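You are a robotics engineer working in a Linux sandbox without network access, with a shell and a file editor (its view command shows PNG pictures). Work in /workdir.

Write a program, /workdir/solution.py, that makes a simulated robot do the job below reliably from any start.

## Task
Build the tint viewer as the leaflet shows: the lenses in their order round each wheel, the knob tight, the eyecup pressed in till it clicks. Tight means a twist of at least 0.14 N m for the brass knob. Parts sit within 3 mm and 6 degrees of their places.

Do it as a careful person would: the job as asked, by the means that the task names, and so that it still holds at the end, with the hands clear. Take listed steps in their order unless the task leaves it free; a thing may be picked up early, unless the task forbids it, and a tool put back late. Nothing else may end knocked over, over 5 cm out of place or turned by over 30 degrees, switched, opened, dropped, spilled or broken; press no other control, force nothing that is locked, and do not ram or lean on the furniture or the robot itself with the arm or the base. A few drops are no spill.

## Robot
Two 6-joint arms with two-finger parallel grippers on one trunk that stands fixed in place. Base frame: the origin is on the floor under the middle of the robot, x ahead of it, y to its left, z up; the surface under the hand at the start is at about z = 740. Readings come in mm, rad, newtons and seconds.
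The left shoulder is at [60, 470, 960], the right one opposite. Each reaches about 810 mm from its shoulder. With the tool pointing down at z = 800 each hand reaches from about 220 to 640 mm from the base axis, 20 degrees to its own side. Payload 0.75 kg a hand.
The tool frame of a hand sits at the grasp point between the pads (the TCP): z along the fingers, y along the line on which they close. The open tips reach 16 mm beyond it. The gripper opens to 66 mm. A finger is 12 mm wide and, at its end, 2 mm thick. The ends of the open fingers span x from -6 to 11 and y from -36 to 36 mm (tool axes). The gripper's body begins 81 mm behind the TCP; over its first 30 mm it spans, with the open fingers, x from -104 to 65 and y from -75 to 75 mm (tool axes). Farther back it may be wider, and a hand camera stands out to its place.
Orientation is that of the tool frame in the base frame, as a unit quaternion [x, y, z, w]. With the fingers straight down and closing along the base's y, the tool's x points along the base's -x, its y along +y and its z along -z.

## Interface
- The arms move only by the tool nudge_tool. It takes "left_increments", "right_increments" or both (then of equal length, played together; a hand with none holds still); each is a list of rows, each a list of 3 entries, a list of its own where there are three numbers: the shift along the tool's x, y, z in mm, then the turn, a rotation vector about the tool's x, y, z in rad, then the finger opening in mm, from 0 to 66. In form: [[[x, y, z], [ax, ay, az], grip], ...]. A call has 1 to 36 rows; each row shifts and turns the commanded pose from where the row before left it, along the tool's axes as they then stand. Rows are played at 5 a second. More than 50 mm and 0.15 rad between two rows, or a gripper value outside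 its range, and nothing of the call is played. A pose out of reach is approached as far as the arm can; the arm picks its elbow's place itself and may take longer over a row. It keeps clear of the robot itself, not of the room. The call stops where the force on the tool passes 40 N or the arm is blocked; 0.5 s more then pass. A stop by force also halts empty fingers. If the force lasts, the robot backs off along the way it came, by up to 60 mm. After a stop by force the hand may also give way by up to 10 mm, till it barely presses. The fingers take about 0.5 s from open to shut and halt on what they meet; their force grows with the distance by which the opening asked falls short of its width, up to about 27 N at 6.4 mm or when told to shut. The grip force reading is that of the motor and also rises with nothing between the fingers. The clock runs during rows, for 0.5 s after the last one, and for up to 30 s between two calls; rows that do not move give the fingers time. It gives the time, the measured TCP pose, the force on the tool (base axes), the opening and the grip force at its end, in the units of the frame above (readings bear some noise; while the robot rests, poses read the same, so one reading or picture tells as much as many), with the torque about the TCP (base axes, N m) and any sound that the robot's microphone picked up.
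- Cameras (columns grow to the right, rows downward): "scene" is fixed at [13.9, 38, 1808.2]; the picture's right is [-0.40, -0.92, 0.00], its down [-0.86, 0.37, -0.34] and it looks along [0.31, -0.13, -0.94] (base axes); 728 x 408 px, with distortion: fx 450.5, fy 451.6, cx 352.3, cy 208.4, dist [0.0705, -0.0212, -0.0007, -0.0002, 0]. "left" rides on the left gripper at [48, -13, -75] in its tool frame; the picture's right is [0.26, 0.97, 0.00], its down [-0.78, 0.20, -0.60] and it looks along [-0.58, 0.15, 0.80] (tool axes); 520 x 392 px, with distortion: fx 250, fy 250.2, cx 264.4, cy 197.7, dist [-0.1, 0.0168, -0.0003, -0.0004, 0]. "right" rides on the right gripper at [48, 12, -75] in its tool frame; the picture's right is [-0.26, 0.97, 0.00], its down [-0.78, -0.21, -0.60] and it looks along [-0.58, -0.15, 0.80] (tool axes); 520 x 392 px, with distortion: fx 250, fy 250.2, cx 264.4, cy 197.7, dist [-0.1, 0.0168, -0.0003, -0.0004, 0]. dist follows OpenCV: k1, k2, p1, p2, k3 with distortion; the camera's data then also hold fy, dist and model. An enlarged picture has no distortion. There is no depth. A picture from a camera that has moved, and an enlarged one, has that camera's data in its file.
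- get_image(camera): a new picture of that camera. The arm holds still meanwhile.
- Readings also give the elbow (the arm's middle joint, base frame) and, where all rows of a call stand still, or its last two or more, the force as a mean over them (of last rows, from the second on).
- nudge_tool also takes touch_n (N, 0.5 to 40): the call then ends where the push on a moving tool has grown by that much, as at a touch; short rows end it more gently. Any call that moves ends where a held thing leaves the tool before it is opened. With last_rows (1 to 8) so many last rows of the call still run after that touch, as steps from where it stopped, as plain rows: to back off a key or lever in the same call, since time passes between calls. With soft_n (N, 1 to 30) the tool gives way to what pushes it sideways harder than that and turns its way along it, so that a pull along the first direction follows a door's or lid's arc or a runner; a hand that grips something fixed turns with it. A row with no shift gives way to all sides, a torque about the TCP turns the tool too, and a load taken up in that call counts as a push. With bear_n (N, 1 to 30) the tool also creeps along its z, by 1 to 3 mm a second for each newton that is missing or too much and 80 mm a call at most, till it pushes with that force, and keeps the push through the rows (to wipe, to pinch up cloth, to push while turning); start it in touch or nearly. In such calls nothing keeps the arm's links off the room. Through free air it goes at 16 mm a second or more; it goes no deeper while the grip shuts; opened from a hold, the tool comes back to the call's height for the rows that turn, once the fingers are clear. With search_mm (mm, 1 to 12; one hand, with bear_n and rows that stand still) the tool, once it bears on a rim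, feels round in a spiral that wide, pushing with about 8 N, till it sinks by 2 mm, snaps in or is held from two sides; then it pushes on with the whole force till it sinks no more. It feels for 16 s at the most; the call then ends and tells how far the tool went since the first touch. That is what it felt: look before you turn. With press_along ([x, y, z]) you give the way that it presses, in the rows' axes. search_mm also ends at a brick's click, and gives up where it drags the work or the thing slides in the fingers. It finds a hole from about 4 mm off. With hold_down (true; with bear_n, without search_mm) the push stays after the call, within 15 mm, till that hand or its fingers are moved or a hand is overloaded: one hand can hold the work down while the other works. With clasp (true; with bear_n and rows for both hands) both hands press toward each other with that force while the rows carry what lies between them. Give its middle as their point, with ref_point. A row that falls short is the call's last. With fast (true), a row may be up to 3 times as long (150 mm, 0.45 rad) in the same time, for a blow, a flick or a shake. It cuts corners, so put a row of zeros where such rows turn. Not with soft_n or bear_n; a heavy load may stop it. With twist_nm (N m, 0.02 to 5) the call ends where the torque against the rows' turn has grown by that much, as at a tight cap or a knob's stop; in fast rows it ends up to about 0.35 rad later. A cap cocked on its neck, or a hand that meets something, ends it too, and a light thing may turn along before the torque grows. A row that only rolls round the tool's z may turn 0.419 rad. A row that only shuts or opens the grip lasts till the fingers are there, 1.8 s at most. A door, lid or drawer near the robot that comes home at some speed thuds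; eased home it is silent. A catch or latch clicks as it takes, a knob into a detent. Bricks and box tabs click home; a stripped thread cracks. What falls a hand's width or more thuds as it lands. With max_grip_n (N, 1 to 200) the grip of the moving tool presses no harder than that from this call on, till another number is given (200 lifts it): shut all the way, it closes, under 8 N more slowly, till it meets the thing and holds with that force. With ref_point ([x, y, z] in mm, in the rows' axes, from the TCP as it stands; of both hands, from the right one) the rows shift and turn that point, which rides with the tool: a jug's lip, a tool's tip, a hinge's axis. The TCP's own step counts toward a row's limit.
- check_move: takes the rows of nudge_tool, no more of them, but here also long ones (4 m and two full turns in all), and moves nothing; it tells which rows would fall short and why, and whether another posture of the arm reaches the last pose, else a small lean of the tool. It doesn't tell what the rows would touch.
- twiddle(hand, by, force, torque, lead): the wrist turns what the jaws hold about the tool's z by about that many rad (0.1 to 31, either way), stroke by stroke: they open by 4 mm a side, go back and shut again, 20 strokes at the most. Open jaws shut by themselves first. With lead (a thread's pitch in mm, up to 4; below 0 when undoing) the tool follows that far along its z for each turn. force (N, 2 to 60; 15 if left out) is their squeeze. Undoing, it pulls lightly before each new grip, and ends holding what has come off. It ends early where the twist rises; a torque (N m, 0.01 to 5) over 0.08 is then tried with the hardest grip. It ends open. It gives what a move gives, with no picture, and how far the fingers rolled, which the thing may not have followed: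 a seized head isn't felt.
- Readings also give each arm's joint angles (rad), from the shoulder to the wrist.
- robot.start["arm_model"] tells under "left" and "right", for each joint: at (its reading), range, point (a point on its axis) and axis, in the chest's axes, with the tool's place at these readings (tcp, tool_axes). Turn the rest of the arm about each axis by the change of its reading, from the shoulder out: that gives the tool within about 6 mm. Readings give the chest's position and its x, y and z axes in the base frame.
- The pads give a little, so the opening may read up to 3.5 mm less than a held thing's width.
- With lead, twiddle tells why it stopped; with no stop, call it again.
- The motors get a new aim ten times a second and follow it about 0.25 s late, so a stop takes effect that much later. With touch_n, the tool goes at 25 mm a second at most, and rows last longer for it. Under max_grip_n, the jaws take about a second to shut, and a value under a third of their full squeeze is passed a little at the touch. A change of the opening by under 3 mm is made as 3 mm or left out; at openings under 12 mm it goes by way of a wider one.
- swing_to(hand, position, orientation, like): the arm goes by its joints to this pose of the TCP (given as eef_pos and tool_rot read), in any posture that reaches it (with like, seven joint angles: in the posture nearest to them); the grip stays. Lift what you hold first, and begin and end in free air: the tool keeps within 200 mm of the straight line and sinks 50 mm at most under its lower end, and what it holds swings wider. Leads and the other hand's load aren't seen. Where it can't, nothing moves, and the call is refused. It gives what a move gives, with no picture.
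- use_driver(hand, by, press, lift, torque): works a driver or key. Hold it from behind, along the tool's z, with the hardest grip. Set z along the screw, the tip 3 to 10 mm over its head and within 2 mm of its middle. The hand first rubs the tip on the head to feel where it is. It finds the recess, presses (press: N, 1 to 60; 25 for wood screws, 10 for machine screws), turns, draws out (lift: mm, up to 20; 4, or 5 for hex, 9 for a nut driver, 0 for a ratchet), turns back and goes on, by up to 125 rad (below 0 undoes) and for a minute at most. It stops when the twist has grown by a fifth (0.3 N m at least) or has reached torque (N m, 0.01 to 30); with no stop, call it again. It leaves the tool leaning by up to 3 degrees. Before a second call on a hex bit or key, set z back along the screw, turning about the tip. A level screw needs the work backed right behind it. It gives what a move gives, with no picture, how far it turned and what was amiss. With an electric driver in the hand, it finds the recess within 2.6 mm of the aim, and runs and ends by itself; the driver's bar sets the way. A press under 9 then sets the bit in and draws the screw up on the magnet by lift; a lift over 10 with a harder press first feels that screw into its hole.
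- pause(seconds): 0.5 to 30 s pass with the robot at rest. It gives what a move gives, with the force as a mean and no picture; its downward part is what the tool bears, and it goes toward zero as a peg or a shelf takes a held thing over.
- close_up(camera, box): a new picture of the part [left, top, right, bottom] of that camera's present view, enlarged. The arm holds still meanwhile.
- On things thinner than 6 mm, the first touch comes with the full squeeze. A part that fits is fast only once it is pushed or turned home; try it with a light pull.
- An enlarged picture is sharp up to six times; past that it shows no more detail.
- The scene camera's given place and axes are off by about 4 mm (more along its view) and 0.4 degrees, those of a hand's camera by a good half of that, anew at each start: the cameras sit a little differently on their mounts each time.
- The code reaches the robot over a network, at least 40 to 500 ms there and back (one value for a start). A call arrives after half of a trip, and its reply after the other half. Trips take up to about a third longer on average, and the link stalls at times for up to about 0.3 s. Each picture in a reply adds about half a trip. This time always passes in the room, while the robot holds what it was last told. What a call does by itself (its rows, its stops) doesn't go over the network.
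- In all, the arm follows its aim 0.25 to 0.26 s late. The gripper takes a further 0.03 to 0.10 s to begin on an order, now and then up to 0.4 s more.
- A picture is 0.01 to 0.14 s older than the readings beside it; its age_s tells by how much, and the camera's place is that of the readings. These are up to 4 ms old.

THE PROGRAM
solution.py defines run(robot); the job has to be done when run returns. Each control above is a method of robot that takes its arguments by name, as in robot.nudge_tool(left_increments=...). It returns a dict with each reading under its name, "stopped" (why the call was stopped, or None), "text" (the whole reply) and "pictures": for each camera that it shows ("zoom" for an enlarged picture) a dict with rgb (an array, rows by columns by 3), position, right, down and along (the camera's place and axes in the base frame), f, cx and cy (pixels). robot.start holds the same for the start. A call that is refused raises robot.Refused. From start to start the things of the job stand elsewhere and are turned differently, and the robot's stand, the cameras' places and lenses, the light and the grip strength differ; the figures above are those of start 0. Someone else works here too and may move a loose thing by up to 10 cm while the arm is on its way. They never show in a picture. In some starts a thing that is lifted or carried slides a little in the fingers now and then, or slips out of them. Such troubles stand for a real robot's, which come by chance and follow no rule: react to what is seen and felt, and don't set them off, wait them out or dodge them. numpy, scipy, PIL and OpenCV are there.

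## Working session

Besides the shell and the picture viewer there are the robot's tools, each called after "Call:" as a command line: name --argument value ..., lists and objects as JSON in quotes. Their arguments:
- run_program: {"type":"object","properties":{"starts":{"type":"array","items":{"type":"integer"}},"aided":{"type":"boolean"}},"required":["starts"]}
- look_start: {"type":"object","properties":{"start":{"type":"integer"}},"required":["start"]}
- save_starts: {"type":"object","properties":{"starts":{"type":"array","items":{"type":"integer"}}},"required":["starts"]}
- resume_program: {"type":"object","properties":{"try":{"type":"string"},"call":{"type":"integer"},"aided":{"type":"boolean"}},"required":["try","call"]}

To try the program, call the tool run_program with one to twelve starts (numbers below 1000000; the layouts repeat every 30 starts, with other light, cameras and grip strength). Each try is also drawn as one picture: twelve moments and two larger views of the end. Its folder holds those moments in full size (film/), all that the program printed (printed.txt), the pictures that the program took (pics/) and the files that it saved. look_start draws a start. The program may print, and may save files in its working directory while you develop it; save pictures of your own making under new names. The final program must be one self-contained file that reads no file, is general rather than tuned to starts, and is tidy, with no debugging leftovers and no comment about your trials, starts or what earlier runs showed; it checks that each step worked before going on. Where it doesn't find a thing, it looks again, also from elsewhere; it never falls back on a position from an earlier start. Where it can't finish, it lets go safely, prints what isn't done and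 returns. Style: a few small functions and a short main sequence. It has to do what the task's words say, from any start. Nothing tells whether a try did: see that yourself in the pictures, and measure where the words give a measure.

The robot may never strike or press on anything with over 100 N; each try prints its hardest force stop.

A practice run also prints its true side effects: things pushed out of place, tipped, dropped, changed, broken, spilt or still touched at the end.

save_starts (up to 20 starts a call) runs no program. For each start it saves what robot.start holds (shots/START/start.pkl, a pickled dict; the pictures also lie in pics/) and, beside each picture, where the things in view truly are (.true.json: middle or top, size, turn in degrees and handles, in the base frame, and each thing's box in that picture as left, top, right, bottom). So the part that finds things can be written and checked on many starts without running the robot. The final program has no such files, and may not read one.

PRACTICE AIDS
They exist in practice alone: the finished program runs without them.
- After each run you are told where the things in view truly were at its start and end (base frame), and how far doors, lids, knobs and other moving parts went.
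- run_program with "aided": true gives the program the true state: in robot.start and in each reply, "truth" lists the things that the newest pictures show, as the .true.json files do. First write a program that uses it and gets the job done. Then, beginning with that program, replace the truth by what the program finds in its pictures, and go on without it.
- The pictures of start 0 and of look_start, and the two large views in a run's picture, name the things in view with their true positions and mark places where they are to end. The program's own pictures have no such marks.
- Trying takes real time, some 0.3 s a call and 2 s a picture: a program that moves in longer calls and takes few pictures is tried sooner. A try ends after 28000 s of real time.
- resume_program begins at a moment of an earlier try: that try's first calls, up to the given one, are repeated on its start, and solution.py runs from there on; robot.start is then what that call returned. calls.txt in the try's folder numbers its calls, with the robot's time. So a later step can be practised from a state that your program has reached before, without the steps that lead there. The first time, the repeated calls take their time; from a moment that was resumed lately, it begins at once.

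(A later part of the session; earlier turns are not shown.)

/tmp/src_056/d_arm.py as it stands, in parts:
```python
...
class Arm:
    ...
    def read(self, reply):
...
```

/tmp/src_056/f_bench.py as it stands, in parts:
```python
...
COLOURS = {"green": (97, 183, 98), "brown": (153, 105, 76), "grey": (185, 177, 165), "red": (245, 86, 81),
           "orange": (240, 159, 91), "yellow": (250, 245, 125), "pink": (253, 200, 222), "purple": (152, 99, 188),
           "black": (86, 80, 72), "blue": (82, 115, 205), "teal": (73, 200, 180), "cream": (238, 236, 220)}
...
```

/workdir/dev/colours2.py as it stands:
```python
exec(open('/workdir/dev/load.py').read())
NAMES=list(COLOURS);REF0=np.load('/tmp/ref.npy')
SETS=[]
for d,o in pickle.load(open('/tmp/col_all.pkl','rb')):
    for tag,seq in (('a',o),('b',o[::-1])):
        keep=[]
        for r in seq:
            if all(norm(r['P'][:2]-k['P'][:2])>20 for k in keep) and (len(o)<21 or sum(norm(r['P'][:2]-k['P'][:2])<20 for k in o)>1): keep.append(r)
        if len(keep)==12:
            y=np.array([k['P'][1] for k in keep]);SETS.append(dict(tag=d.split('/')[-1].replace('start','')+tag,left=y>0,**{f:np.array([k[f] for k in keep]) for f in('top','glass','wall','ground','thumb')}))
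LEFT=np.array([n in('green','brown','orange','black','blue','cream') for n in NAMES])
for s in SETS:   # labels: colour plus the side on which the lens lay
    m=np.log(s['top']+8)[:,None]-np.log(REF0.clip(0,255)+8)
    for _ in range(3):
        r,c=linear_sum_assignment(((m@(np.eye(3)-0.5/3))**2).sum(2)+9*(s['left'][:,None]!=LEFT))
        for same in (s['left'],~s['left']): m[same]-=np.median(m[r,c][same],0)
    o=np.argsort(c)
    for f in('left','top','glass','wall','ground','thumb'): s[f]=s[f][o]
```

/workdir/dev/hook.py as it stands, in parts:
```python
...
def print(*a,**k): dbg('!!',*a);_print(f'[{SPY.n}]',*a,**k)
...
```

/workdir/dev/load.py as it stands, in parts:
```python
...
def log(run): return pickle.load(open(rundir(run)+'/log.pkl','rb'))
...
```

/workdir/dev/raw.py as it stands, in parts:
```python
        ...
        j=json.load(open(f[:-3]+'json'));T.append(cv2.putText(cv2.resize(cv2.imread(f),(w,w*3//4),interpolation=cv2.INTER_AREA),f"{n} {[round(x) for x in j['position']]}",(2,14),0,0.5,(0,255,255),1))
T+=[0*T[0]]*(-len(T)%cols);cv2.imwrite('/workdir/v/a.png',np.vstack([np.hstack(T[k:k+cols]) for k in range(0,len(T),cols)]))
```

```bash
cd /workdir && cat > /tmp/c3.py <<'E'
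exec(open('/workdir/dev/colours2.py').read())
TOP=np.median([s['top'] for s in SETS],0);GL=np.median([s['glass'] for s in SETS],0)
OLD=np.array(list(COLOURS.values()),float)
def name(seen,left,ref,w,gw,p=1.0,rounds=3):
    # seen: (12,k,3) log ; ref (12,k,3) log
    miss=seen[:,None]-ref
    for _ in range(rounds):
        m=miss-(1-w)*miss.mean(3,keepdims=True)
        cost=((m**2).sum(3)@gw+1e-4)**p
        r,c=linear_sum_assignment(cost)
        for same in (left,~left): miss[same]-=np.median(miss[r,c][same],0)
    true=np.trace(cost);alt=[]
    for k in range(12):
        x=cost.copy();x[k,k]=99;rr,cc=linear_sum_assignment(x);ch=cc!=rr
        alt.append(((x[rr,cc][ch].sum()+1e-3)/(cost[rr,rr][ch].sum()+1e-3),x[rr,cc].sum()-true,NAMES[k]))
    return (c==np.arange(12)).all(),min(alt)
def test(label,fields,refs,w,gw,p=1.0,show=4):
    out=[]
    for s in SETS:
        seen=np.log(np.stack([s[f] for f in fields],1)+8.)
        ok,m=name(seen,s['left'],np.log(np.stack(refs,1)+8.),w,np.array(gw),p)
        out.append((round(m[0],2),round(m[1],3),m[2],s['tag'],ok))
    out.sort()
    print(label,w,gw,p,'wrong',sum(not o[4] for o in out),'ratio pct',np.percentile([o[0] for o in out],[0,1,5,50]),[(o[0],o[2],o[3]) for o in out[:show]])
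if __name__=='__main__':
  for w in (1,0.6,0.4,0.25):
    test('old',['top'],[OLD],w,[1])
    test('top',['top'],[TOP],w,[1])
    test('glass',['glass'],[GL],w,[1])
    for g in (0.3,1):
        test('old+glass',['top','glass'],[OLD,GL],w,[1,g])
        test('top+glass',['top','glass'],[TOP,GL],w,[1,g])
E
python3 /tmp/c3.py 2>&1 | sed 's/np.float64//g'
```

```text
old 1 [1] 1.0 wrong 3 ratio pct [0.57 0.98 1.46 3.33] [((0.57), 'cream', '050_88b'), ((0.83), 'cream', '056_1020a'), ((0.93), 'cream', '050_89b'), ((1.04), 'cream', '052_112b')]
top 1 [1] 1.0 wrong 4 ratio pct [0.69 0.85 1.43 6.08] [((0.69), 'cream', '052_112a'), ((0.81), 'cream', '050_88b'), ((0.83), 'cream', '050_89b'), ((0.88), 'cream', '050_88a')]
glass 1 [1] 1.0 wrong 53 ratio pct [0.03 0.11 0.65 1.7 ] [((0.03), 'cream', '056_1020b'), ((0.09), 'cream', '056_1020a'), ((0.11), 'cream', '052_112b'), ((0.12), 'cream', '043_169a')]
old+glass 1 [1, 0.3] 1.0 wrong 4 ratio pct [0.26 0.67 1.7  4.71] [((0.26), 'cream', '050_88b'), ((0.39), 'cream', '056_1020a'), ((0.51), 'cream', '052_112b'), ((0.89), 'cream', '050_89b')]
top+glass 1 [1, 0.3] 1.0 wrong 2 ratio pct [0.54 1.13 1.5  6.33] [((0.54), 'cream', '050_88b'), ((0.82), 'cream', '050_89b'), ((1.12), 'cream', '056_1020a'), ((1.14), 'cream', '052_112b')]
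old+glass 1 [1, 1] 1.0 wrong 6 ratio pct [0.25 0.34 1.51 5.  ] [((0.25), 'cream', '050_88b'), ((0.3), 'cream', '056_1020a'), ((0.32), 'cream', '056_1020b'), ((0.36), 'cream', '052_112b')]
top+glass 1 [1, 1] 1.0 wrong 6 ratio pct [0.48 0.53 1.52 6.82] [((0.48), 'cream', '056_1020a'), ((0.49), 'cream', '050_88b'), ((0.53), 'cream', '056_1020b'), ((0.54), 'cream', '052_112b')]
old 0.6 [1] 1.0 wrong 1 ratio pct [0.58 1.1  1.41 4.29] [((0.58), 'cream', '050_88b'), ((1.05), 'cream', '052_112b'), ((1.06), 'cream', '056_1020a'), ((1.15), 'grey', '050_89b')]
top 0.6 [1] 1.0 wrong 2 ratio pct [0.58 1.17 1.5  6.26] [((0.58), 'cream', '050_88b'), ((0.86), 'cream', '050_89b'), ((1.16), 'orange', '031_48b'), ((1.18), 'grey', '050_89a')]
glass 0.6 [1] 1.0 wrong 30 ratio pct [0.07 0.16 0.77 2.31] [((0.07), 'cream', '056_1020b'), ((0.14), 'cream', '056_1020a'), ((0.16), 'cream', '043_169a'), ((0.17), 'cream', '052_112b')]
old+glass 0.6 [1, 0.3] 1.0 wrong 4 ratio pct [0.27 0.73 1.58 5.26] [((0.27), 'cream', '050_88b'), ((0.41), 'cream', '056_1020a'), ((0.55), 'cream', '052_112b'), ((0.98), 'cream', '050_89b')]
top+glass 0.6 [1, 0.3] 1.0 wrong 2 ratio pct [0.56 1.14 1.73 7.04] [((0.56), 'cream', '050_88b'), ((0.85), 'cream', '050_89b'), ((1.13), 'cream', '052_112b'), ((1.15), 'cream', '056_1020a')]
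old+glass 0.6 [1, 1] 1.0 wrong 6 ratio pct [0.26 0.38 1.63 5.12] [((0.26), 'cream', '050_88b'), ((0.33), 'cream', '056_1020a'), ((0.36), 'cream', '056_1020b'), ((0.41), 'cream', '052_112b')]
top+glass 0.6 [1, 1] 1.0 wrong 6 ratio pct [0.51 0.59 1.87 7.04] [((0.51), 'cream', '050_88b'), ((0.52), 'cream', '056_1020a'), ((0.59), 'cream', '052_112b'), ((0.59), 'cream', '056_1020b')]
old 0.4 [1] 1.0 wrong 2 ratio pct [0.29 1.09 1.29 4.03] [((0.29), 'cream', '050_88b'), ((0.49), 'cream', '056_1020a'), ((1.06), 'cream', '052_112b'), ((1.13), 'grey', '050_89b')]
top 0.4 [1] 1.0 wrong 2 ratio pct [0.62 1.07 1.57 6.26] [((0.62), 'cream', '050_88b'), ((0.9), 'cream', '050_89b'), ((1.02), 'grey', '050_89a'), ((1.14), 'orange', '031_48b')]
glass 0.4 [1] 1.0 wrong 26 ratio pct [0.15 0.26 0.72 2.94] [((0.15), 'cream', '056_1020b'), ((0.24), 'cream', '056_1020a'), ((0.24), 'cream', '043_169a'), ((0.28), 'cream', '052_112b')]
old+glass 0.4 [1, 0.3] 1.0 wrong 4 ratio pct [0.28 0.57 1.61 4.92] [((0.28), 'cream', '050_88b'), ((0.44), 'cream', '056_1020a'), ((0.55), 'cream', '056_1020b'), ((0.61), 'cream', '052_112b')]
top+glass 0.4 [1, 0.3] 1.0 wrong 2 ratio pct [0.6  1.16 1.72 7.1 ] [((0.6), 'cream', '050_88b'), ((0.89), 'cream', '050_89b'), ((1.13), 'cream', '052_112b'), ((1.21), 'cream', '056_1020a')]
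old+glass 0.4 [1, 1] 1.0 wrong 5 ratio pct [0.27 0.44 1.72 4.88] [((0.27), 'cream', '050_88b'), ((0.38), 'cream', '056_1020a'), ((0.41), 'cream', '056_1020b'), ((0.49), 'cream', '052_112b')]
top+glass 0.4 [1, 1] 1.0 wrong 5 ratio pct [0.55 0.71 2.08 7.19] [((0.55), 'cream', '050_88b'), ((0.58), 'cream', '056_1020a'), ((0.66), 'cream', '052_112b'), ((0.77), 'cream', '043_169a')]
old 0.25 [1] 1.0 wrong 3 ratio pct [0.33 0.81 1.26 3.16] [((0.33), 'cream', '050_88b'), ((0.5), 'cream', '056_1020a'), ((0.63), 'cream', '056_1020b'), ((1.08), 'cream', '052_112b')]
top 0.25 [1] 1.0 wrong 3 ratio pct [0.83 1.02 1.5  5.42] [((0.83), 'orange', '050_89b'), ((0.93), 'cream', '050_88b'), ((0.93), 'grey', '050_89a'), ((1.14), 'cream', '052_112b')]
glass 0.25 [1] 1.0 wrong 26 ratio pct [0.34 0.43 0.65 3.64] [((0.34), 'cream', '056_1020b'), ((0.34), 'cream', '050_88b'), ((0.41), 'cream', '043_169a'), ((0.46), 'cream', '056_1020a')]
old+glass 0.25 [1, 0.3] 1.0 wrong 3 ratio pct [0.32 0.76 1.57 3.71] [((0.32), 'cream', '050_88b'), ((0.49), 'cream', '056_1020a'), ((0.58), 'cream', '056_1020b'), ((1.03), 'cream', '052_112b')]
top+glass 0.25 [1, 0.3] 1.0 wrong 2 ratio pct [0.67 1.21 1.79 6.04] [((0.67), 'cream', '050_88b'), ((0.93), 'cream', '050_89b'), ((1.11), 'cream', '052_112b'), ((1.35), 'cream', '056_1020a')]
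old+glass 0.25 [1, 1] 1.0 wrong 4 ratio pct [0.3  0.57 1.68 3.97] [((0.3), 'cream', '050_88b'), ((0.47), 'cream', '056_1020a'), ((0.51), 'cream', '056_1020b'), ((0.65), 'cream', '052_112b')]
top+glass 0.25 [1, 1] 1.0 wrong 3 ratio pct [0.62 1.04 1.98 6.6 ] [((0.62), 'cream', '050_88b'), ((0.8), 'cream', '052_112b'), ((0.93), 'cream', '050_89b'), ((1.19), 'cream', '056_1020a')]
```

```bash
cd /workdir && cat > /tmp/c4.py <<'E'
exec(open('/workdir/dev/colours2.py').read())
tags=['050_88a','050_88b','050_89a','050_89b','052_112a','052_112b','056_1020a','056_1020b','043_169a','031_48b']
rows=[]
for t in tags:
    s=next(s for s in SETS if s['tag']==t)
    r=np.hstack([cv2.resize(x,(100,100)) for x in s['thumb']]).copy();cv2.putText(r,t,(2,12),0,0.45,(0,0,0),1);rows.append(r)
    print(t)
    for n in('grey','pink','cream'):
        k=NAMES.index(n);print('  ',n,[s[f][k].round().astype(int).tolist() for f in('top','glass','wall','ground')])
cv2.imwrite('/workdir/v/a.png',np.vstack(rows)[...,::-1])
E
python3 /tmp/c4.py
```

```text
050_88a
   grey [[182, 186, 194], [162, 149, 133], [100, 90, 74], [219, 197, 164]]
   pink [[238, 202, 245], [166, 106, 122], [146, 88, 87], [229, 203, 167]]
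   cream [[255, 254, 254], [237, 214, 183], [194, 166, 122], [254, 233, 187]]
050_88b
   grey [[187, 191, 199], [166, 152, 135], [102, 92, 76], [226, 204, 169]]
   pink [[224, 190, 230], [154, 98, 114], [138, 83, 82], [216, 191, 157]]
   cream [[254, 254, 255], [225, 202, 172], [183, 158, 118], [254, 223, 177]]
050_89a
   grey [[255, 248, 236], [248, 205, 168], [152, 122, 95], [255, 255, 202]]
   pink [[255, 255, 255], [254, 152, 158], [230, 126, 110], [255, 255, 217]]
   cream [[255, 255, 255], [216, 198, 165], [176, 156, 122], [243, 213, 167]]
050_89b
   grey [[255, 255, 246], [254, 214, 174], [160, 130, 100], [255, 255, 211]]
   pink [[255, 255, 255], [250, 144, 152], [224, 122, 106], [255, 255, 208]]
   cream [[237, 250, 250], [185, 168, 140], [154, 134, 104], [210, 184, 143]]
052_112a
   grey [[186, 178, 168], [180, 156, 126], [106, 88, 63], [230, 194, 149]]
   pink [[255, 216, 240], [198, 119, 124], [165, 94, 78], [254, 217, 165]]
   cream [[220, 218, 204], [168, 146, 114], [130, 108, 75], [192, 160, 118]]
052_112b
   grey [[208, 199, 189], [200, 174, 141], [119, 100, 73], [253, 218, 168]]
   pink [[254, 199, 221], [181, 109, 112], [150, 85, 70], [240, 202, 153]]
   cream [[213, 211, 195], [160, 140, 108], [126, 104, 73], [184, 153, 112]]
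056_1020a
   grey [[196, 198, 200], [178, 164, 144], [100, 88, 69], [231, 206, 162]]
   pink [[223, 160, 192], [142, 89, 99], [136, 80, 83], [194, 170, 137]]
   cream [[254, 255, 254], [199, 181, 147], [168, 151, 118], [226, 196, 150]]
056_1020b
   grey [[196, 198, 200], [178, 162, 144], [100, 88, 68], [230, 206, 163]]
   pink [[245, 176, 212], [158, 99, 110], [150, 90, 92], [216, 191, 153]]
   cream [[254, 255, 240], [182, 166, 136], [155, 138, 107], [210, 182, 140]]
043_169a
   grey [[220, 208, 195], [196, 168, 135], [124, 106, 77], [253, 222, 169]]
   pink [[238, 186, 208], [167, 99, 102], [147, 82, 72], [229, 189, 141]]
   cream [[224, 222, 208], [176, 150, 113], [141, 113, 76], [199, 160, 115]]
031_48b
   grey [[220, 213, 201], [200, 176, 142], [130, 116, 91], [255, 236, 180]]
   pink [[255, 248, 255], [217, 132, 137], [198, 115, 102], [255, 240, 178]]
   cream [[255, 255, 246], [205, 178, 137], [188, 158, 114], [234, 192, 138]]
```

View /workdir/v/a.png

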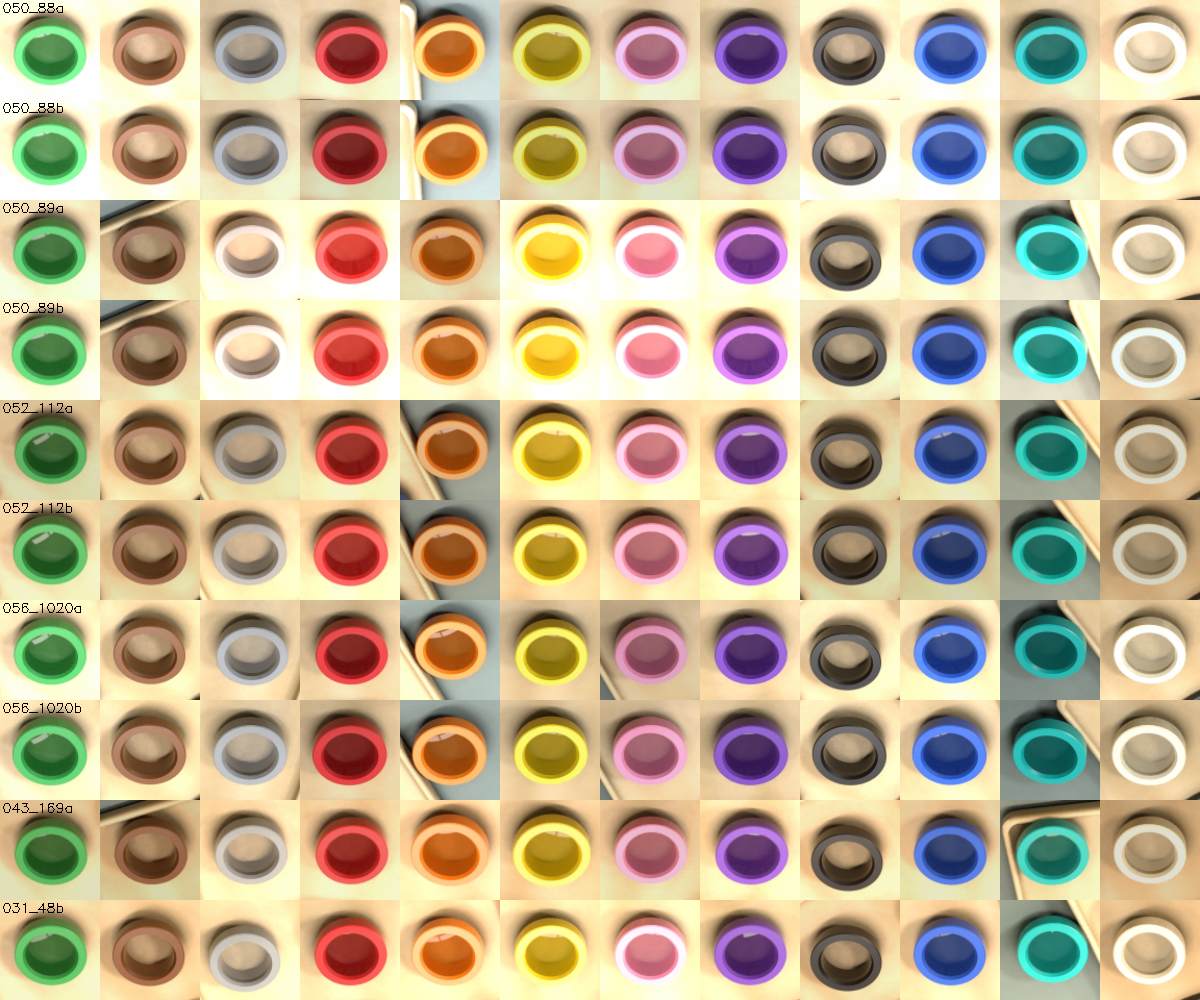

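```bash
cd /workdir && grep -l "col_all" /tmp/*.py | head; for f in $(grep -l "col_all.pkl','wb" /tmp/*.py); do cat $f; done
```

```text
/tmp/col_all.py
exec(open('/workdir/dev/rawview.py').read())
from multiprocessing import Pool
import os
cv2.setNumThreads(1)
def one(d):
    ns=[int(l.split()[0]) for l in open(d+'/calls.txt') if 'close_up' in l];fs=sorted(glob.glob(d+'/pics/*zoom.png'),key=lambda f:int(f.split('/')[-1].split('_')[0]))
    out=[]
    if len(ns)!=len(fs): return d,out
    for n,f in zip(ns,fs):
        if not 42<n<150: continue
        p=json.load(open(f[:-3]+'json'))
        if not 1150<p['f']<1700: continue
        p['rgb']=cv2.imread(f)[...,::-1].copy();v=View(p,camera_pose(p))
        ray=v.pose[:3,:3]@np.r_[(np.array([260,196])-v.centre)/v.focus,1];P=v.eye+240*ray/norm(ray)
        T,q=v.locate(LENS,frame(P-LENS.middle),10,UNTURNED,FREE)
        if q>0.7:
            e=moved(inv(T),v.eye);a=np.arctan2(e[1],e[0])
            med=lambda E:np.median(sample(v.rgb,v.pixels(moved(T,E[:,:3]))),0)
            out.append(dict(n=n,P=T[:3,3],q=q,top=med(arc(0,0,14,17.6)),glass=med(np.vstack([arc(0,0,12,r) for r in (3,7,11)])),wall=med(arc(0,0,10,20,a-1,a+1)),ground=med(arc(0,0,0,27,a-1.5,a+1.5)),thumb=cv2.resize(v.rgb[40:360,100:420],(96,96),interpolation=cv2.INTER_AREA)))
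    return d,out
if __name__=='__main__':
    ds=[d for d in sorted(glob.glob('/workdir/runs/0[3-9]*_*')) if os.path.isdir(d+'/pics')]
    with Pool(2) as P: R=P.map(one,ds)
    R=[r for r in R if len(r[1])>=12]
    pickle.dump(R,open('/tmp/col_all.pkl','wb'));print(len(ds),len(R),[len(r[1]) for r in R])
```

```bash
cd /workdir && cat > /tmp/c5.py <<'E'
exec(open('/workdir/dev/colours2.py').read())
MED={f:np.median([s[f] for s in SETS],0) for f in('top','glass','wall')}
MED['old']=np.array(list(COLOURS.values()),float)
def name(seen,left,ref,w,gw,p=1.0,clip=True,rounds=3):
    miss=seen[:,None]-ref
    W=gw[:,None]*np.where((seen>np.log(250+8))&clip,0.1,1)[:,None]      # 12,1,k,3
    for _ in range(rounds):
        m=miss-(1-w)*(miss*W).sum((2,3),keepdims=True)/W.sum((2,3),keepdims=True)
        cost=(((m**2*W).sum(3)+1e-3)**p).sum(2)
        r,c=linear_sum_assignment(cost)
        for same in (left,~left): miss[same]-=np.median(miss[r,c][same],0)
    true=np.trace(cost);alt=[]
    for k in range(12):
        x=cost.copy();x[k,k]=99;rr,cc=linear_sum_assignment(x);ch=cc!=rr
        alt.append((((x[rr,cc][ch].sum()+1e-3)/(cost[rr,rr][ch].sum()+1e-3))**(1/p),x[rr,cc].sum()-true,NAMES[k]))
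    return (c==np.arange(12)).all(),min(alt)
def test(fields,w,gw,p=1.0,clip=True,show=3):
    out=[]
    for s in SETS:
        seen=np.log(np.stack([s[f.replace('old','top')] for f in fields],1)+8.)
        ok,m=name(seen,s['left'],np.log(np.stack([MED[f] for f in fields],1)+8.),w,np.array(gw,float),p,clip)
        out.append((round(float(m[0]),2),round(m[1],3),m[2],s['tag'],ok))
    out.sort()
    print(fields,w,gw,p,clip,'wrong',sum(not o[4] for o in out),np.percentile([o[0] for o in out],[0,1,5,50]),[(o[0],o[2],o[3]) for o in out[:show]])
if __name__=='__main__':
  for w in (0.4,0.15,0):
    for clip in (False,True):
        test(['top','glass'],w,[1,1],1,clip)
        test(['glass','wall'],w,[1,1],1,clip)
        test(['top','wall'],w,[1,1],1,clip)
        test(['top','glass','wall'],w,[1,1,1],1,clip)
        test(['top','glass','wall'],w,[1,1,1],0.5,clip)
E
python3 /tmp/c5.py 2>&1
```

```text
['top', 'glass'] 0.4 [1, 1] 1 False wrong 1 [0.68 1.58 2.01 6.86] [(0.68, 'cream', '050_88b'), (1.11, 'cream', '050_88a'), (1.57, 'orange', '052_83a')]
['glass', 'wall'] 0.4 [1, 1] 1 False wrong 14 [0.63 0.73 0.83 5.17] [(0.63, 'black', '043_166b'), (0.71, 'black', '031_41a'), (0.72, 'black', '043_161a')]
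['top', 'wall'] 0.4 [1, 1] 1 False wrong 0 [1.53 1.74 2.09 3.84] [(1.53, 'orange', '050_89b'), (1.62, 'orange', '050_89a'), (1.74, 'orange', '031_48b')]
['top', 'glass', 'wall'] 0.4 [1, 1, 1] 1 False wrong 0 [1.91 2.02 2.38 4.81] [(1.91, 'orange', '052_83a'), (1.95, 'orange', '050_83b'), (2.02, 'orange', '052_83b')]
['top', 'glass', 'wall'] 0.4 [1, 1, 1] 0.5 False wrong 0 [2.59 3.01 3.66 7.48] [(2.59, 'cream', '052_112b'), (2.88, 'orange', '050_83b'), (2.92, 'orange', '052_83a')]
['top', 'glass'] 0.4 [1, 1] 1 True wrong 0 [1.48 1.6  2.54 6.82] [(1.48, 'orange', '050_83b'), (1.53, 'orange', '052_83b'), (1.57, 'orange', '052_83a')]
['glass', 'wall'] 0.4 [1, 1] 1 True wrong 14 [0.63 0.73 0.83 5.17] [(0.63, 'black', '043_166b'), (0.71, 'black', '031_41a'), (0.72, 'black', '043_161a')]
['top', 'wall'] 0.4 [1, 1] 1 True wrong 0 [1.85 1.96 2.18 3.85] [(1.85, 'orange', '056_1022b'), (1.9, 'cream', '052_112b'), (1.94, 'black', '031_36a')]
['top', 'glass', 'wall'] 0.4 [1, 1, 1] 1 True wrong 0 [1.88 2.01 2.33 5.05] [(1.88, 'orange', '050_83b'), (1.91, 'orange', '052_83a'), (1.94, 'orange', '052_83b')]
['top', 'glass', 'wall'] 0.4 [1, 1, 1] 0.5 True wrong 0 [2.59 2.97 3.7  7.46] [(2.59, 'cream', '052_112b'), (2.78, 'orange', '050_83b'), (2.92, 'orange', '052_83a')]
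['top', 'glass'] 0.15 [1, 1] 1 False wrong 2 [0.53 1.21 2.08 6.55] [(0.53, 'cream', '050_89a'), (0.74, 'cream', '050_88a'), (1.02, 'cream', '050_88b')]
['glass', 'wall'] 0.15 [1, 1] 1 False wrong 14 [0.58 0.68 0.84 6.34] [(0.58, 'black', '043_166b'), (0.65, 'black', '031_41a'), (0.66, 'black', '043_161a')]
['top', 'wall'] 0.15 [1, 1] 1 False wrong 4 [0.93 0.95 1.48 3.49] [(0.93, 'black', '032_66b'), (0.95, 'black', '031_36a'), (0.95, 'black', '056_1026a')]
['top', 'glass', 'wall'] 0.15 [1, 1, 1] 1 False wrong 0 [1.95 2.25 2.5  4.77] [(1.95, 'cream', '050_88a'), (2.23, 'orange', '050_83b'), (2.24, 'black', '056_1026a')]
['top', 'glass', 'wall'] 0.15 [1, 1, 1] 0.5 False wrong 0 [2.56 3.13 3.75 7.33] [(2.56, 'cream', '032_75a'), (2.59, 'cream', '050_89a'), (3.05, 'cream', '050_88a')]
['top', 'glass'] 0.15 [1, 1] 1 True wrong 0 [1.6  1.76 2.35 6.89] [(1.6, 'orange', '050_83b'), (1.62, 'orange', '052_83b'), (1.76, 'orange', '052_83a')]
['glass', 'wall'] 0.15 [1, 1] 1 True wrong 14 [0.58 0.68 0.84 6.34] [(0.58, 'black', '043_166b'), (0.65, 'black', '031_41a'), (0.66, 'black', '043_161a')]
['top', 'wall'] 0.15 [1, 1] 1 True wrong 7 [0.93 0.94 1.19 3.53] [(0.93, 'black', '032_66b'), (0.93, 'black', '032_43a'), (0.94, 'black', '032_66a')]
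['top', 'glass', 'wall'] 0.15 [1, 1, 1] 1 True wrong 0 [2.13 2.25 2.66 4.83] [(2.13, 'orange', '050_83b'), (2.16, 'orange', '052_83b'), (2.24, 'black', '056_1026a')]
['top', 'glass', 'wall'] 0.15 [1, 1, 1] 0.5 True wrong 0 [3.19 3.46 3.85 7.38] [(3.19, 'orange', '050_83b'), (3.25, 'black', '056_1026a'), (3.39, 'orange', '052_83b')]
['top', 'glass'] 0 [1, 1] 1 False wrong 3 [0.47 0.84 2.12 6.5 ] [(0.47, 'cream', '050_89a'), (0.66, 'cream', '032_75a'), (0.68, 'cream', '050_88a')]
['glass', 'wall'] 0 [1, 1] 1 False wrong 14 [0.57 0.67 0.85 6.66] [(0.57, 'black', '043_166b'), (0.63, 'black', '031_41a'), (0.64, 'black', '043_161a')]
['top', 'wall'] 0 [1, 1] 1 False wrong 16 [0.56 0.6  0.85 2.33] [(0.56, 'black', '032_66b'), (0.58, 'black', '056_1026a'), (0.59, 'black', '031_36a')]
['top', 'glass', 'wall'] 0 [1, 1, 1] 1 False wrong 0 [1.81 2.26 2.46 4.74] [(1.81, 'cream', '050_88a'), (2.14, 'cream', '032_75a'), (2.25, 'black', '056_1026a')]
['top', 'glass', 'wall'] 0 [1, 1, 1] 0.5 False wrong 0 [2.12 2.89 3.6  7.2 ] [(2.12, 'cream', '032_75a'), (2.55, 'cream', '050_88a'), (2.71, 'cream', '050_89a')]
['top', 'glass'] 0 [1, 1] 1 True wrong 0 [1.4  1.69 2.31 6.92] [(1.4, 'cream', '032_75a'), (1.62, 'orange', '050_83b'), (1.63, 'orange', '052_83b')]
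['glass', 'wall'] 0 [1, 1] 1 True wrong 14 [0.57 0.67 0.85 6.66] [(0.57, 'black', '043_166b'), (0.63, 'black', '031_41a'), (0.64, 'black', '043_161a')]
['top', 'wall'] 0 [1, 1] 1 True wrong 18 [0.3  0.5  0.64 2.53] [(0.3, 'black', '032_43a'), (0.49, 'black', '032_66b'), (0.5, 'black', '032_66a')]
['top', 'glass', 'wall'] 0 [1, 1, 1] 1 True wrong 0 [2.18 2.28 2.59 4.83] [(2.18, 'orange', '050_83b'), (2.2, 'orange', '052_83b'), (2.25, 'black', '056_1026a')]
['top', 'glass', 'wall'] 0 [1, 1, 1] 0.5 True wrong 0 [3.14 3.29 3.65 7.28] [(3.14, 'black', '056_1026a'), (3.21, 'orange', '050_83b'), (3.25, 'black', '050_81b')]
```

```bash
cd /workdir && cat > /tmp/c6.py <<'E'
__name__='x'
exec(open('/tmp/c5.py').read())
for w in (0.35,0.25,0.15):
  for clip in (False,True):
    test(['old','glass','wall'],w,[1,1,1],0.5,clip)
    test(['top','glass','wall'],w,[1,1,1],0.5,clip)
for f in('top','glass','wall'): print(f,{n:tuple(int(round(x)) for x in v) for n,v in zip(NAMES,MED[f])})
# which lenses lay on the table (ground not tray-like)?
import collections
c=collections.Counter()
for s in SETS:
    for k in range(12):
        g=s['ground'][k]
        if g[2]>0.9*g[0] and g[2]<240: c[NAMES[k]]+=1
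print(c)
for n in ('teal','orange'):
    k=NAMES.index(n);on=np.array([s['ground'][k][2]>0.9*s['ground'][k][0] and s['ground'][k][2]<240 for s in SETS])
    for f in('top','glass','wall','ground'):
        x=np.array([s[f][k] for s in SETS]);print(n,f,np.median(x[on],0),np.median(x[~on],0))
E
python3 /tmp/c6.py 2>&1
```

```text
['old', 'glass', 'wall'] 0.35 [1, 1, 1] 0.5 False wrong 0 [2.46 2.77 3.35 5.82] [(2.46, 'orange', '050_83b'), (2.62, 'orange', '052_83a'), (2.7, 'orange', '052_83b')]
['top', 'glass', 'wall'] 0.35 [1, 1, 1] 0.5 False wrong 0 [2.92 3.14 3.79 7.54] [(2.92, 'cream', '052_112b'), (3.0, 'orange', '050_83b'), (3.06, 'orange', '052_83a')]
['old', 'glass', 'wall'] 0.35 [1, 1, 1] 0.5 True wrong 0 [2.42 2.73 3.41 6.05] [(2.42, 'orange', '050_83b'), (2.62, 'orange', '052_83a'), (2.67, 'orange', '052_83b')]
['top', 'glass', 'wall'] 0.35 [1, 1, 1] 0.5 True wrong 0 [2.88 3.09 3.82 7.45] [(2.88, 'orange', '050_83b'), (2.92, 'cream', '052_112b'), (3.06, 'orange', '052_83a')]
['old', 'glass', 'wall'] 0.25 [1, 1, 1] 0.5 False wrong 0 [2.6  2.86 3.34 5.72] [(2.6, 'orange', '050_83b'), (2.82, 'orange', '052_83a'), (2.84, 'orange', '052_83b')]
['top', 'glass', 'wall'] 0.25 [1, 1, 1] 0.5 False wrong 0 [2.82 3.33 3.79 7.46] [(2.82, 'cream', '050_89a'), (3.21, 'orange', '050_83b'), (3.32, 'black', '056_1026a')]
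['old', 'glass', 'wall'] 0.25 [1, 1, 1] 0.5 True wrong 0 [2.55 2.85 3.37 5.85] [(2.55, 'orange', '050_83b'), (2.78, 'orange', '052_83b'), (2.82, 'orange', '052_83a')]
['top', 'glass', 'wall'] 0.25 [1, 1, 1] 0.5 True wrong 0 [3.06 3.33 3.92 7.42] [(3.06, 'orange', '050_83b'), (3.3, 'orange', '052_83b'), (3.32, 'black', '056_1026a')]
['old', 'glass', 'wall'] 0.15 [1, 1, 1] 0.5 False wrong 0 [2.65 2.89 3.15 5.59] [(2.65, 'cream', '044_186a'), (2.7, 'orange', '050_83b'), (2.88, 'orange', '056_1022b')]
['top', 'glass', 'wall'] 0.15 [1, 1, 1] 0.5 False wrong 0 [2.56 3.13 3.75 7.33] [(2.56, 'cream', '032_75a'), (2.59, 'cream', '050_89a'), (3.05, 'cream', '050_88a')]
['old', 'glass', 'wall'] 0.15 [1, 1, 1] 0.5 True wrong 0 [2.64 2.86 3.29 5.7 ] [(2.64, 'orange', '050_83b'), (2.81, 'orange', '056_1030a'), (2.84, 'orange', '052_83b')]
['top', 'glass', 'wall'] 0.15 [1, 1, 1] 0.5 True wrong 0 [3.19 3.46 3.85 7.38] [(3.19, 'orange', '050_83b'), (3.25, 'black', '056_1026a'), (3.39, 'orange', '052_83b')]
top {'green': (89, 180, 98), 'brown': (146, 99, 71), 'grey': (172, 166, 161), 'red': (235, 74, 73), 'orange': (254, 158, 84), 'yellow': (254, 238, 101), 'pink': (254, 179, 208), 'purple': (146, 96, 188), 'black': (80, 75, 70), 'blue': (76, 114, 215), 'teal': (63, 190, 178), 'cream': (254, 253, 226)}
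glass {'green': (56, 95, 47), 'brown': (138, 112, 81), 'grey': (152, 132, 108), 'red': (122, 36, 29), 'orange': (146, 75, 21), 'yellow': (155, 127, 30), 'pink': (158, 95, 102), 'purple': (71, 40, 85), 'black': (135, 114, 87), 'blue': (43, 58, 103), 'teal': (35, 94, 83), 'cream': (183, 162, 127)}
wall {'green': (72, 96, 44), 'brown': (87, 57, 31), 'grey': (94, 79, 59), 'red': (116, 48, 30), 'orange': (143, 75, 28), 'yellow': (136, 102, 27), 'pink': (142, 78, 70), 'purple': (78, 51, 63), 'black': (67, 53, 34), 'blue': (66, 64, 84), 'teal': (53, 86, 62), 'cream': (150, 124, 86)}
Counter({'orange': 54, 'teal': 44, 'brown': 28, 'black': 20, 'purple': 12, 'yellow': 12, 'green': 1})
teal top [ 52. 188. 175.] [ 65.  190.  178.5]
teal glass [18.5  84.   76.25] [35.75 96.   83.75]
teal wall [24.75 80.25 69.  ] [55.5  86.5  61.75]
teal ground [114.5 120.  110. ] [198. 170. 129.]
orange top [251.5  158.    85.25] [254.25 158.    83.75]
orange glass [137.  70.  19.] [148.   75.5  21. ]
orange wall [125.    62.75  24.  ] [147.5  77.5  28. ]
orange ground [133.  136.5 125.5] [213. 177. 135.]
```

```bash
cd /workdir && cat > /tmp/c7.py <<'E'
__name__='x'
exec(open('/tmp/c5.py').read())
def solve(seen,left,ref,w,clip,p=0.5):
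    miss=seen[:,None]-ref
    W=np.where((seen>np.log(250+8))&clip,0.1,1)[:,None]
    for _ in range(3):
        m=miss-(1-w)*(miss*W).sum((2,3),keepdims=True)/W.sum((2,3),keepdims=True)
        r,c=linear_sum_assignment((((m**2*W).sum(3)+1e-9)**p).sum(2))
        for same in (left,~left): miss[same]-=np.median(miss[r,c][same],0)
    return c
k=NAMES.index('brown');on=np.array([s['ground'][k][2]>0.9*s['ground'][k][0] and s['ground'][k][2]<240 for s in SETS])
TAB=np.array([np.median([s[f][k] for s,o in zip(SETS,on) if o],0)/np.median([s[f][k] for s,o in zip(SETS,on) if not o],0) for f in('top','glass','wall')]);print(TAB)
rng=np.random.default_rng(0);import collections
REF={t:np.log(np.stack([MED[t],MED['glass'],MED['wall']],1)+8) for t in('old','top')}
for kind in('none','bright','dark','shade','table','swapcam','cast'):
    err=collections.Counter();who=collections.Counter()
    for s in SETS:
      for rep in range(3):
        x=np.stack([s[f] for f in('top','glass','wall')],1).astype(float);left=s['left'].copy()
        side=left if rep%2 else ~left
        if kind=='bright': x[side]*=1.3
        if kind=='dark': x[side]*=0.7
        if kind=='shade': x*=np.exp(rng.normal(0,0.12,(12,1,1)))
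        if kind=='cast': x[side]*=np.exp(rng.normal(0,0.08,3))
        if kind=='table': x[NAMES.index(('grey','cream','black')[rep])]*=TAB
        if kind=='swapcam':
            j=NAMES.index(('grey','cream','pink')[rep]);m=np.log(x+8)-REF['top']
            d=np.median(m[left!=left[j]],0)-np.median(m[left==left[j]],0);x[j]=(x[j]+8)*np.exp(d)-8;left[j]=~left[j]
        seen=np.log(x.clip(0,255)+8)
        for lab,c in dict(prev=solve(seen[:,:1],left,REF['old'][:,:1],1,False,1),old=solve(seen,left,REF['old'],0.25,False),oldclip=solve(seen,left,REF['old'],0.25,True),top=solve(seen,left,REF['top'],0.25,False),topclip=solve(seen,left,REF['top'],0.25,True)).items():
            bad=c!=np.arange(12);err[lab]+=int(bad.any())
            if lab=='old' and bad.any(): who['/'.join(np.array(NAMES)[bad])]+=1
    print(kind,dict(err),dict(who))
E
python3 /tmp/c7.py 2>&1
```

```text
[[0.97 0.94 0.9 ]
 [0.77 0.84 0.91]
 [0.76 0.78 0.84]]
none {'prev': 9, 'old': 0, 'oldclip': 0, 'top': 0, 'topclip': 0} {}
bright {'prev': 54, 'old': 0, 'oldclip': 0, 'top': 0, 'topclip': 0} {}
dark {'prev': 11, 'old': 0, 'oldclip': 0, 'top': 0, 'topclip': 0} {}
shade {'prev': 149, 'old': 0, 'oldclip': 0, 'top': 0, 'topclip': 0} {}
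table {'prev': 15, 'old': 1, 'oldclip': 1, 'top': 0, 'topclip': 0} {'grey/cream': 1}
swapcam {'prev': 7, 'old': 0, 'oldclip': 0, 'top': 0, 'topclip': 0} {}
cast {'prev': 11, 'old': 0, 'oldclip': 0, 'top': 0, 'topclip': 0} {}
```

```bash
cd /workdir && grep -n "face\b" src/*.py; sed -n 1,33p src/b_shapes.py; sed -n 100,150p src/b_shapes.py; cat dev/ed.py
```

```text
src/b_shapes.py:45:    def __init__(self, edges, drums=(), brows=(), soles=(), width=0, hold=0, repeat=ROUND, face=(0, 0), slant=np.pi):
src/b_shapes.py:51:        self.face = arc(0, 0, *face)[:, :3]       # a ring (height, radius) on its top that shows its colour
src/b_shapes.py:52:        self.middle = np.array([0, 0, face[0] / 2])
src/b_shapes.py:120:              width=30, hold=8, repeat=6, face=(5, 28), slant=1.0)
src/b_shapes.py:124:             soles=[arc(0, 0, 0, 16), arc(0, 0, 0, 14)], width=40, hold=7, face=(14, 17.6))
src/b_shapes.py:126:               [(0, 0, 13, 0, 8, [(0, 0, 6)])], width=26, hold=2, face=(8, 9.5), slant=np.pi / 2)
src/b_shapes.py:129:             soles=[arc(0, 0, 2, 4.85)], width=30, hold=5, face=(18, 9))
src/b_shapes.py:133:               soles=[arc(0, 0, 0, 16.5), arc(0, 0, 0, 13.9)], width=41, hold=10, face=(28, 19))
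src/b_shapes.py:138:               width=46, hold=0, repeat=1, face=(6, 20), slant=0.6)
src/c_view.py:103:        points = moved(T, shape.face)

# ---------------------------------------------------------------- shapes

def arc(x, y, z, r, start=0.0, end=2 * np.pi):
    """Points and tangents along a level arc."""
    n = int(np.clip(r * 2.5, 20, 120) * (end - start) / (2 * np.pi)) + 1
    a = start + (np.arange(n) + 0.5) * (end - start) / n
    return np.c_[x + r * np.cos(a), y + r * np.sin(a), z + 0 * a, -np.sin(a), np.cos(a), 0 * a]


def line(a, b, spacing=4.0):
    a, b = np.array(a, float), np.array(b, float)
    n = max(3, int(norm(b - a) / spacing))
    share = (np.arange(n)[:, None] + 0.5) / n
    return np.c_[a + (b - a) * share, np.tile((b - a) / norm(b - a), (n, 1))]


def outline(x0, x1, half, z, corner=0.0):
    """The edges of a level rectangle with rounded corners, anticlockwise."""
    centres = [(x1 - corner, half - corner), (x0 + corner, half - corner),
               (x0 + corner, corner - half), (x1 - corner, corner - half)]
    parts = []
    for k, centre in enumerate(centres):
        out = polar(corner, k * np.pi / 2)
        parts.append(line((*(centres[k - 1] + out), z), (*(centre + out), z)))
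        parts += [arc(*centre, z, corner, k * np.pi / 2, (k + 1) * np.pi / 2)] if corner else []
    return np.vstack(parts)


def hole(x, y, z, r):
    """Points and tangents along a level circle, clockwise."""
    return arc(x, y, z, r) * (1, 1, 1, -1, -1, -1)

def joined(things):
    """One shape out of several upright (shape, pose) pairs."""
    drums = [(*moved(T, (x, y, 0))[:2], r, z0 + T[2, 3], z1 + T[2, 3],
              [(*moved(T, (hx, hy, 0))[:2], hr) for hx, hy, hr in holes])
             for shape, T in things for x, y, r, z0, z1, holes in shape.drums]
    edges, brows = zip(*[(placed(T, shape.fixed), placed(T, shape.brows)) for shape, T in things])
    return Shape(edges, drums, brows, repeat=things[0][0].repeat)


SEATS = [polar(54, k * np.pi / 3) for k in range(6)]
POST = 97.0
TRAY = Shape([outline(-165, 165, 138, 12, 5), outline(-160, 160, 133, 12)], repeat=2)
RIM = Shape([outline(-165 - more, 165 + more, 138 + more, 12) for more in (-9, -6, -3, 0, 3)])       # with a margin
BASE = Shape([outline(-75, 115, 75, 0), outline(36.5, 72.3, 17.8, 0), arc(0, 0, 0, 5), arc(POST, 0, 0, 8),
              arc(0, 0, 80, 3.1), arc(POST, 0, 60.3, 8), arc(POST, 0, 73, 3)],
             [(0, 0, 5, 0, 68, []), (0, 0, 3.7, 68, 80, []), (POST, 0, 8, 0, 60.4, []), (POST, 0, 4, 60.4, 73, [])],
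             width=10, hold=12, repeat=1)
WHEEL = Shape([arc(0, 0, 0.4, 80)] + [arc(*c, 0.4, 17.3) for c in SEATS],
              [(0, 0, 80, 0, 5, [(*c, 17.2) for c in SEATS]), (0, 0, 15, 5, 18, [])],
              [arc(0, 0, 4.6, 80), arc(0, 0, 17.3, 14.8)] + [hole(*c, 4.3, 17.2) for c in SEATS],
              width=30, hold=8, repeat=6, face=(5, 28), slant=1.0)
STACK = Shape([], [(0, 0, 80, -30, 12, [])])        # the top wheel with its lenses and all that is under it
LENS = Shape([arc(0, 0, 13.5, 19.9), arc(0, 0, 14, 15.4), arc(0, 0, 12.1, 14.1), arc(0, 0, 5.9, 19.9)],
             [(0, 0, 20, 5.5, 14, [(0, 0, 15.3)]), (0, 0, 16.6, 0.8, 12, [])],
             soles=[arc(0, 0, 0, 16), arc(0, 0, 0, 14)], width=40, hold=7, face=(14, 17.6))
SPACER = Shape([arc(0, 0, 7.75, 12.85), arc(0, 0, 7.05, 5.3), arc(0, 0, 0.3, 13)],
               [(0, 0, 13, 0, 8, [(0, 0, 6)])], width=26, hold=2, face=(8, 9.5), slant=np.pi / 2)
KNOB = Shape([arc(0, 0, z, r) for z, r in ((18, 13.35), (16.5, 14.85), (6, 14.55), (2, 8.5))],
             [(0, 0, 14.9, 6, 16.6, []), (0, 0, 8.8, 2, 6, []), (0, 0, 13.9, 16, 18, [])],
             soles=[arc(0, 0, 2, 4.85)], width=30, hold=5, face=(18, 9))
EYECUP = Shape([arc(0, 0, z, r) for z, r in ((27.6, 20.4), (28, 17.9), (24, 13.9), (6.4, 20.45), (3, 13.9))],
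               [(0, 0, 20.45, 6.4, 24, [(0, 0, 13.9)]), (0, 0, 20.45, 24, 27.6, [(0, 0, 18)]),
                (0, 0, 17, 3, 6.4, [(0, 0, 13.9)])],
               soles=[arc(0, 0, 0, 16.5), arc(0, 0, 0, 13.9)], width=41, hold=10, face=(28, 19))
BRIDGE_HOLES = [(-54, 0, 5.45), (0, 0, 17.3), (POST - 54, 0, 4.55)]
BRIDGE = Shape([outline(-68.7, 56.7, 22.2, 0.15, 14), arc(0, 0, 0.6, 17.3)],
               [(x, y, 14, 0, 6, BRIDGE_HOLES) for x in np.linspace(-55.5, 42.7, 9) for y in (-8.8, 8.8)],
               [outline(-69.3, 56.85, 22.95, 5.5, 14)] + [hole(x, y, 5.9, r) for x, y, r in BRIDGE_HOLES],
               width=46, hold=0, repeat=1, face=(6, 20), slant=0.6)

TIP = np.array([3.2, 0.0, 16.0])       # the middle of the fingers' ends in the tool frame


def finger_edges(gap):
    ends = [((8.1, 0, 16), (-1.7, 0, 16)), ((-2.4, 0.2, 14), (-14.5, 3.46, -20)), ((8.5, 2.85, 14), (12.4, 11.04, -5))]
    return Shape([line(*((np.array(pair) + (0, gap / 2, 0)) * (1, s, 1)), 1.2) for pair in ends for s in (-1, 1)])


def finger_bodies(gap):
    """The corners of convex bodies that enclose the fingers."""
    blade = [(9, -0.7, 17), (-2.5, -0.7, 17), (9, 3, 17), (19, 24, -30), (19, 3, -30), (-30, 5, -55), (-30, 30, -55)]
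def sub(p,a,b,cnt=1):
    p='/workdir/'+p;s=open(p).read();assert s.count(a)>=1,(p,a);open(p,'w').write(s.replace(a,b) if cnt==0 else s.replace(a,b,cnt))
def between(p,a,b,new):
    p='/workdir/'+p;s=open(p).read();i=s.index(a);j=s.index(b,i) if b else len(s);open(p,'w').write(s[:i]+new+s[j:])
A,B,C,D,E,F,G,H,I='src/a_geo.py src/b_shapes.py src/c_view.py src/d_arm.py src/e_calib.py src/f_bench.py src/g_plan.py src/h_handle.py src/i_main.py'.split();HOOK='dev/hook.py'
```

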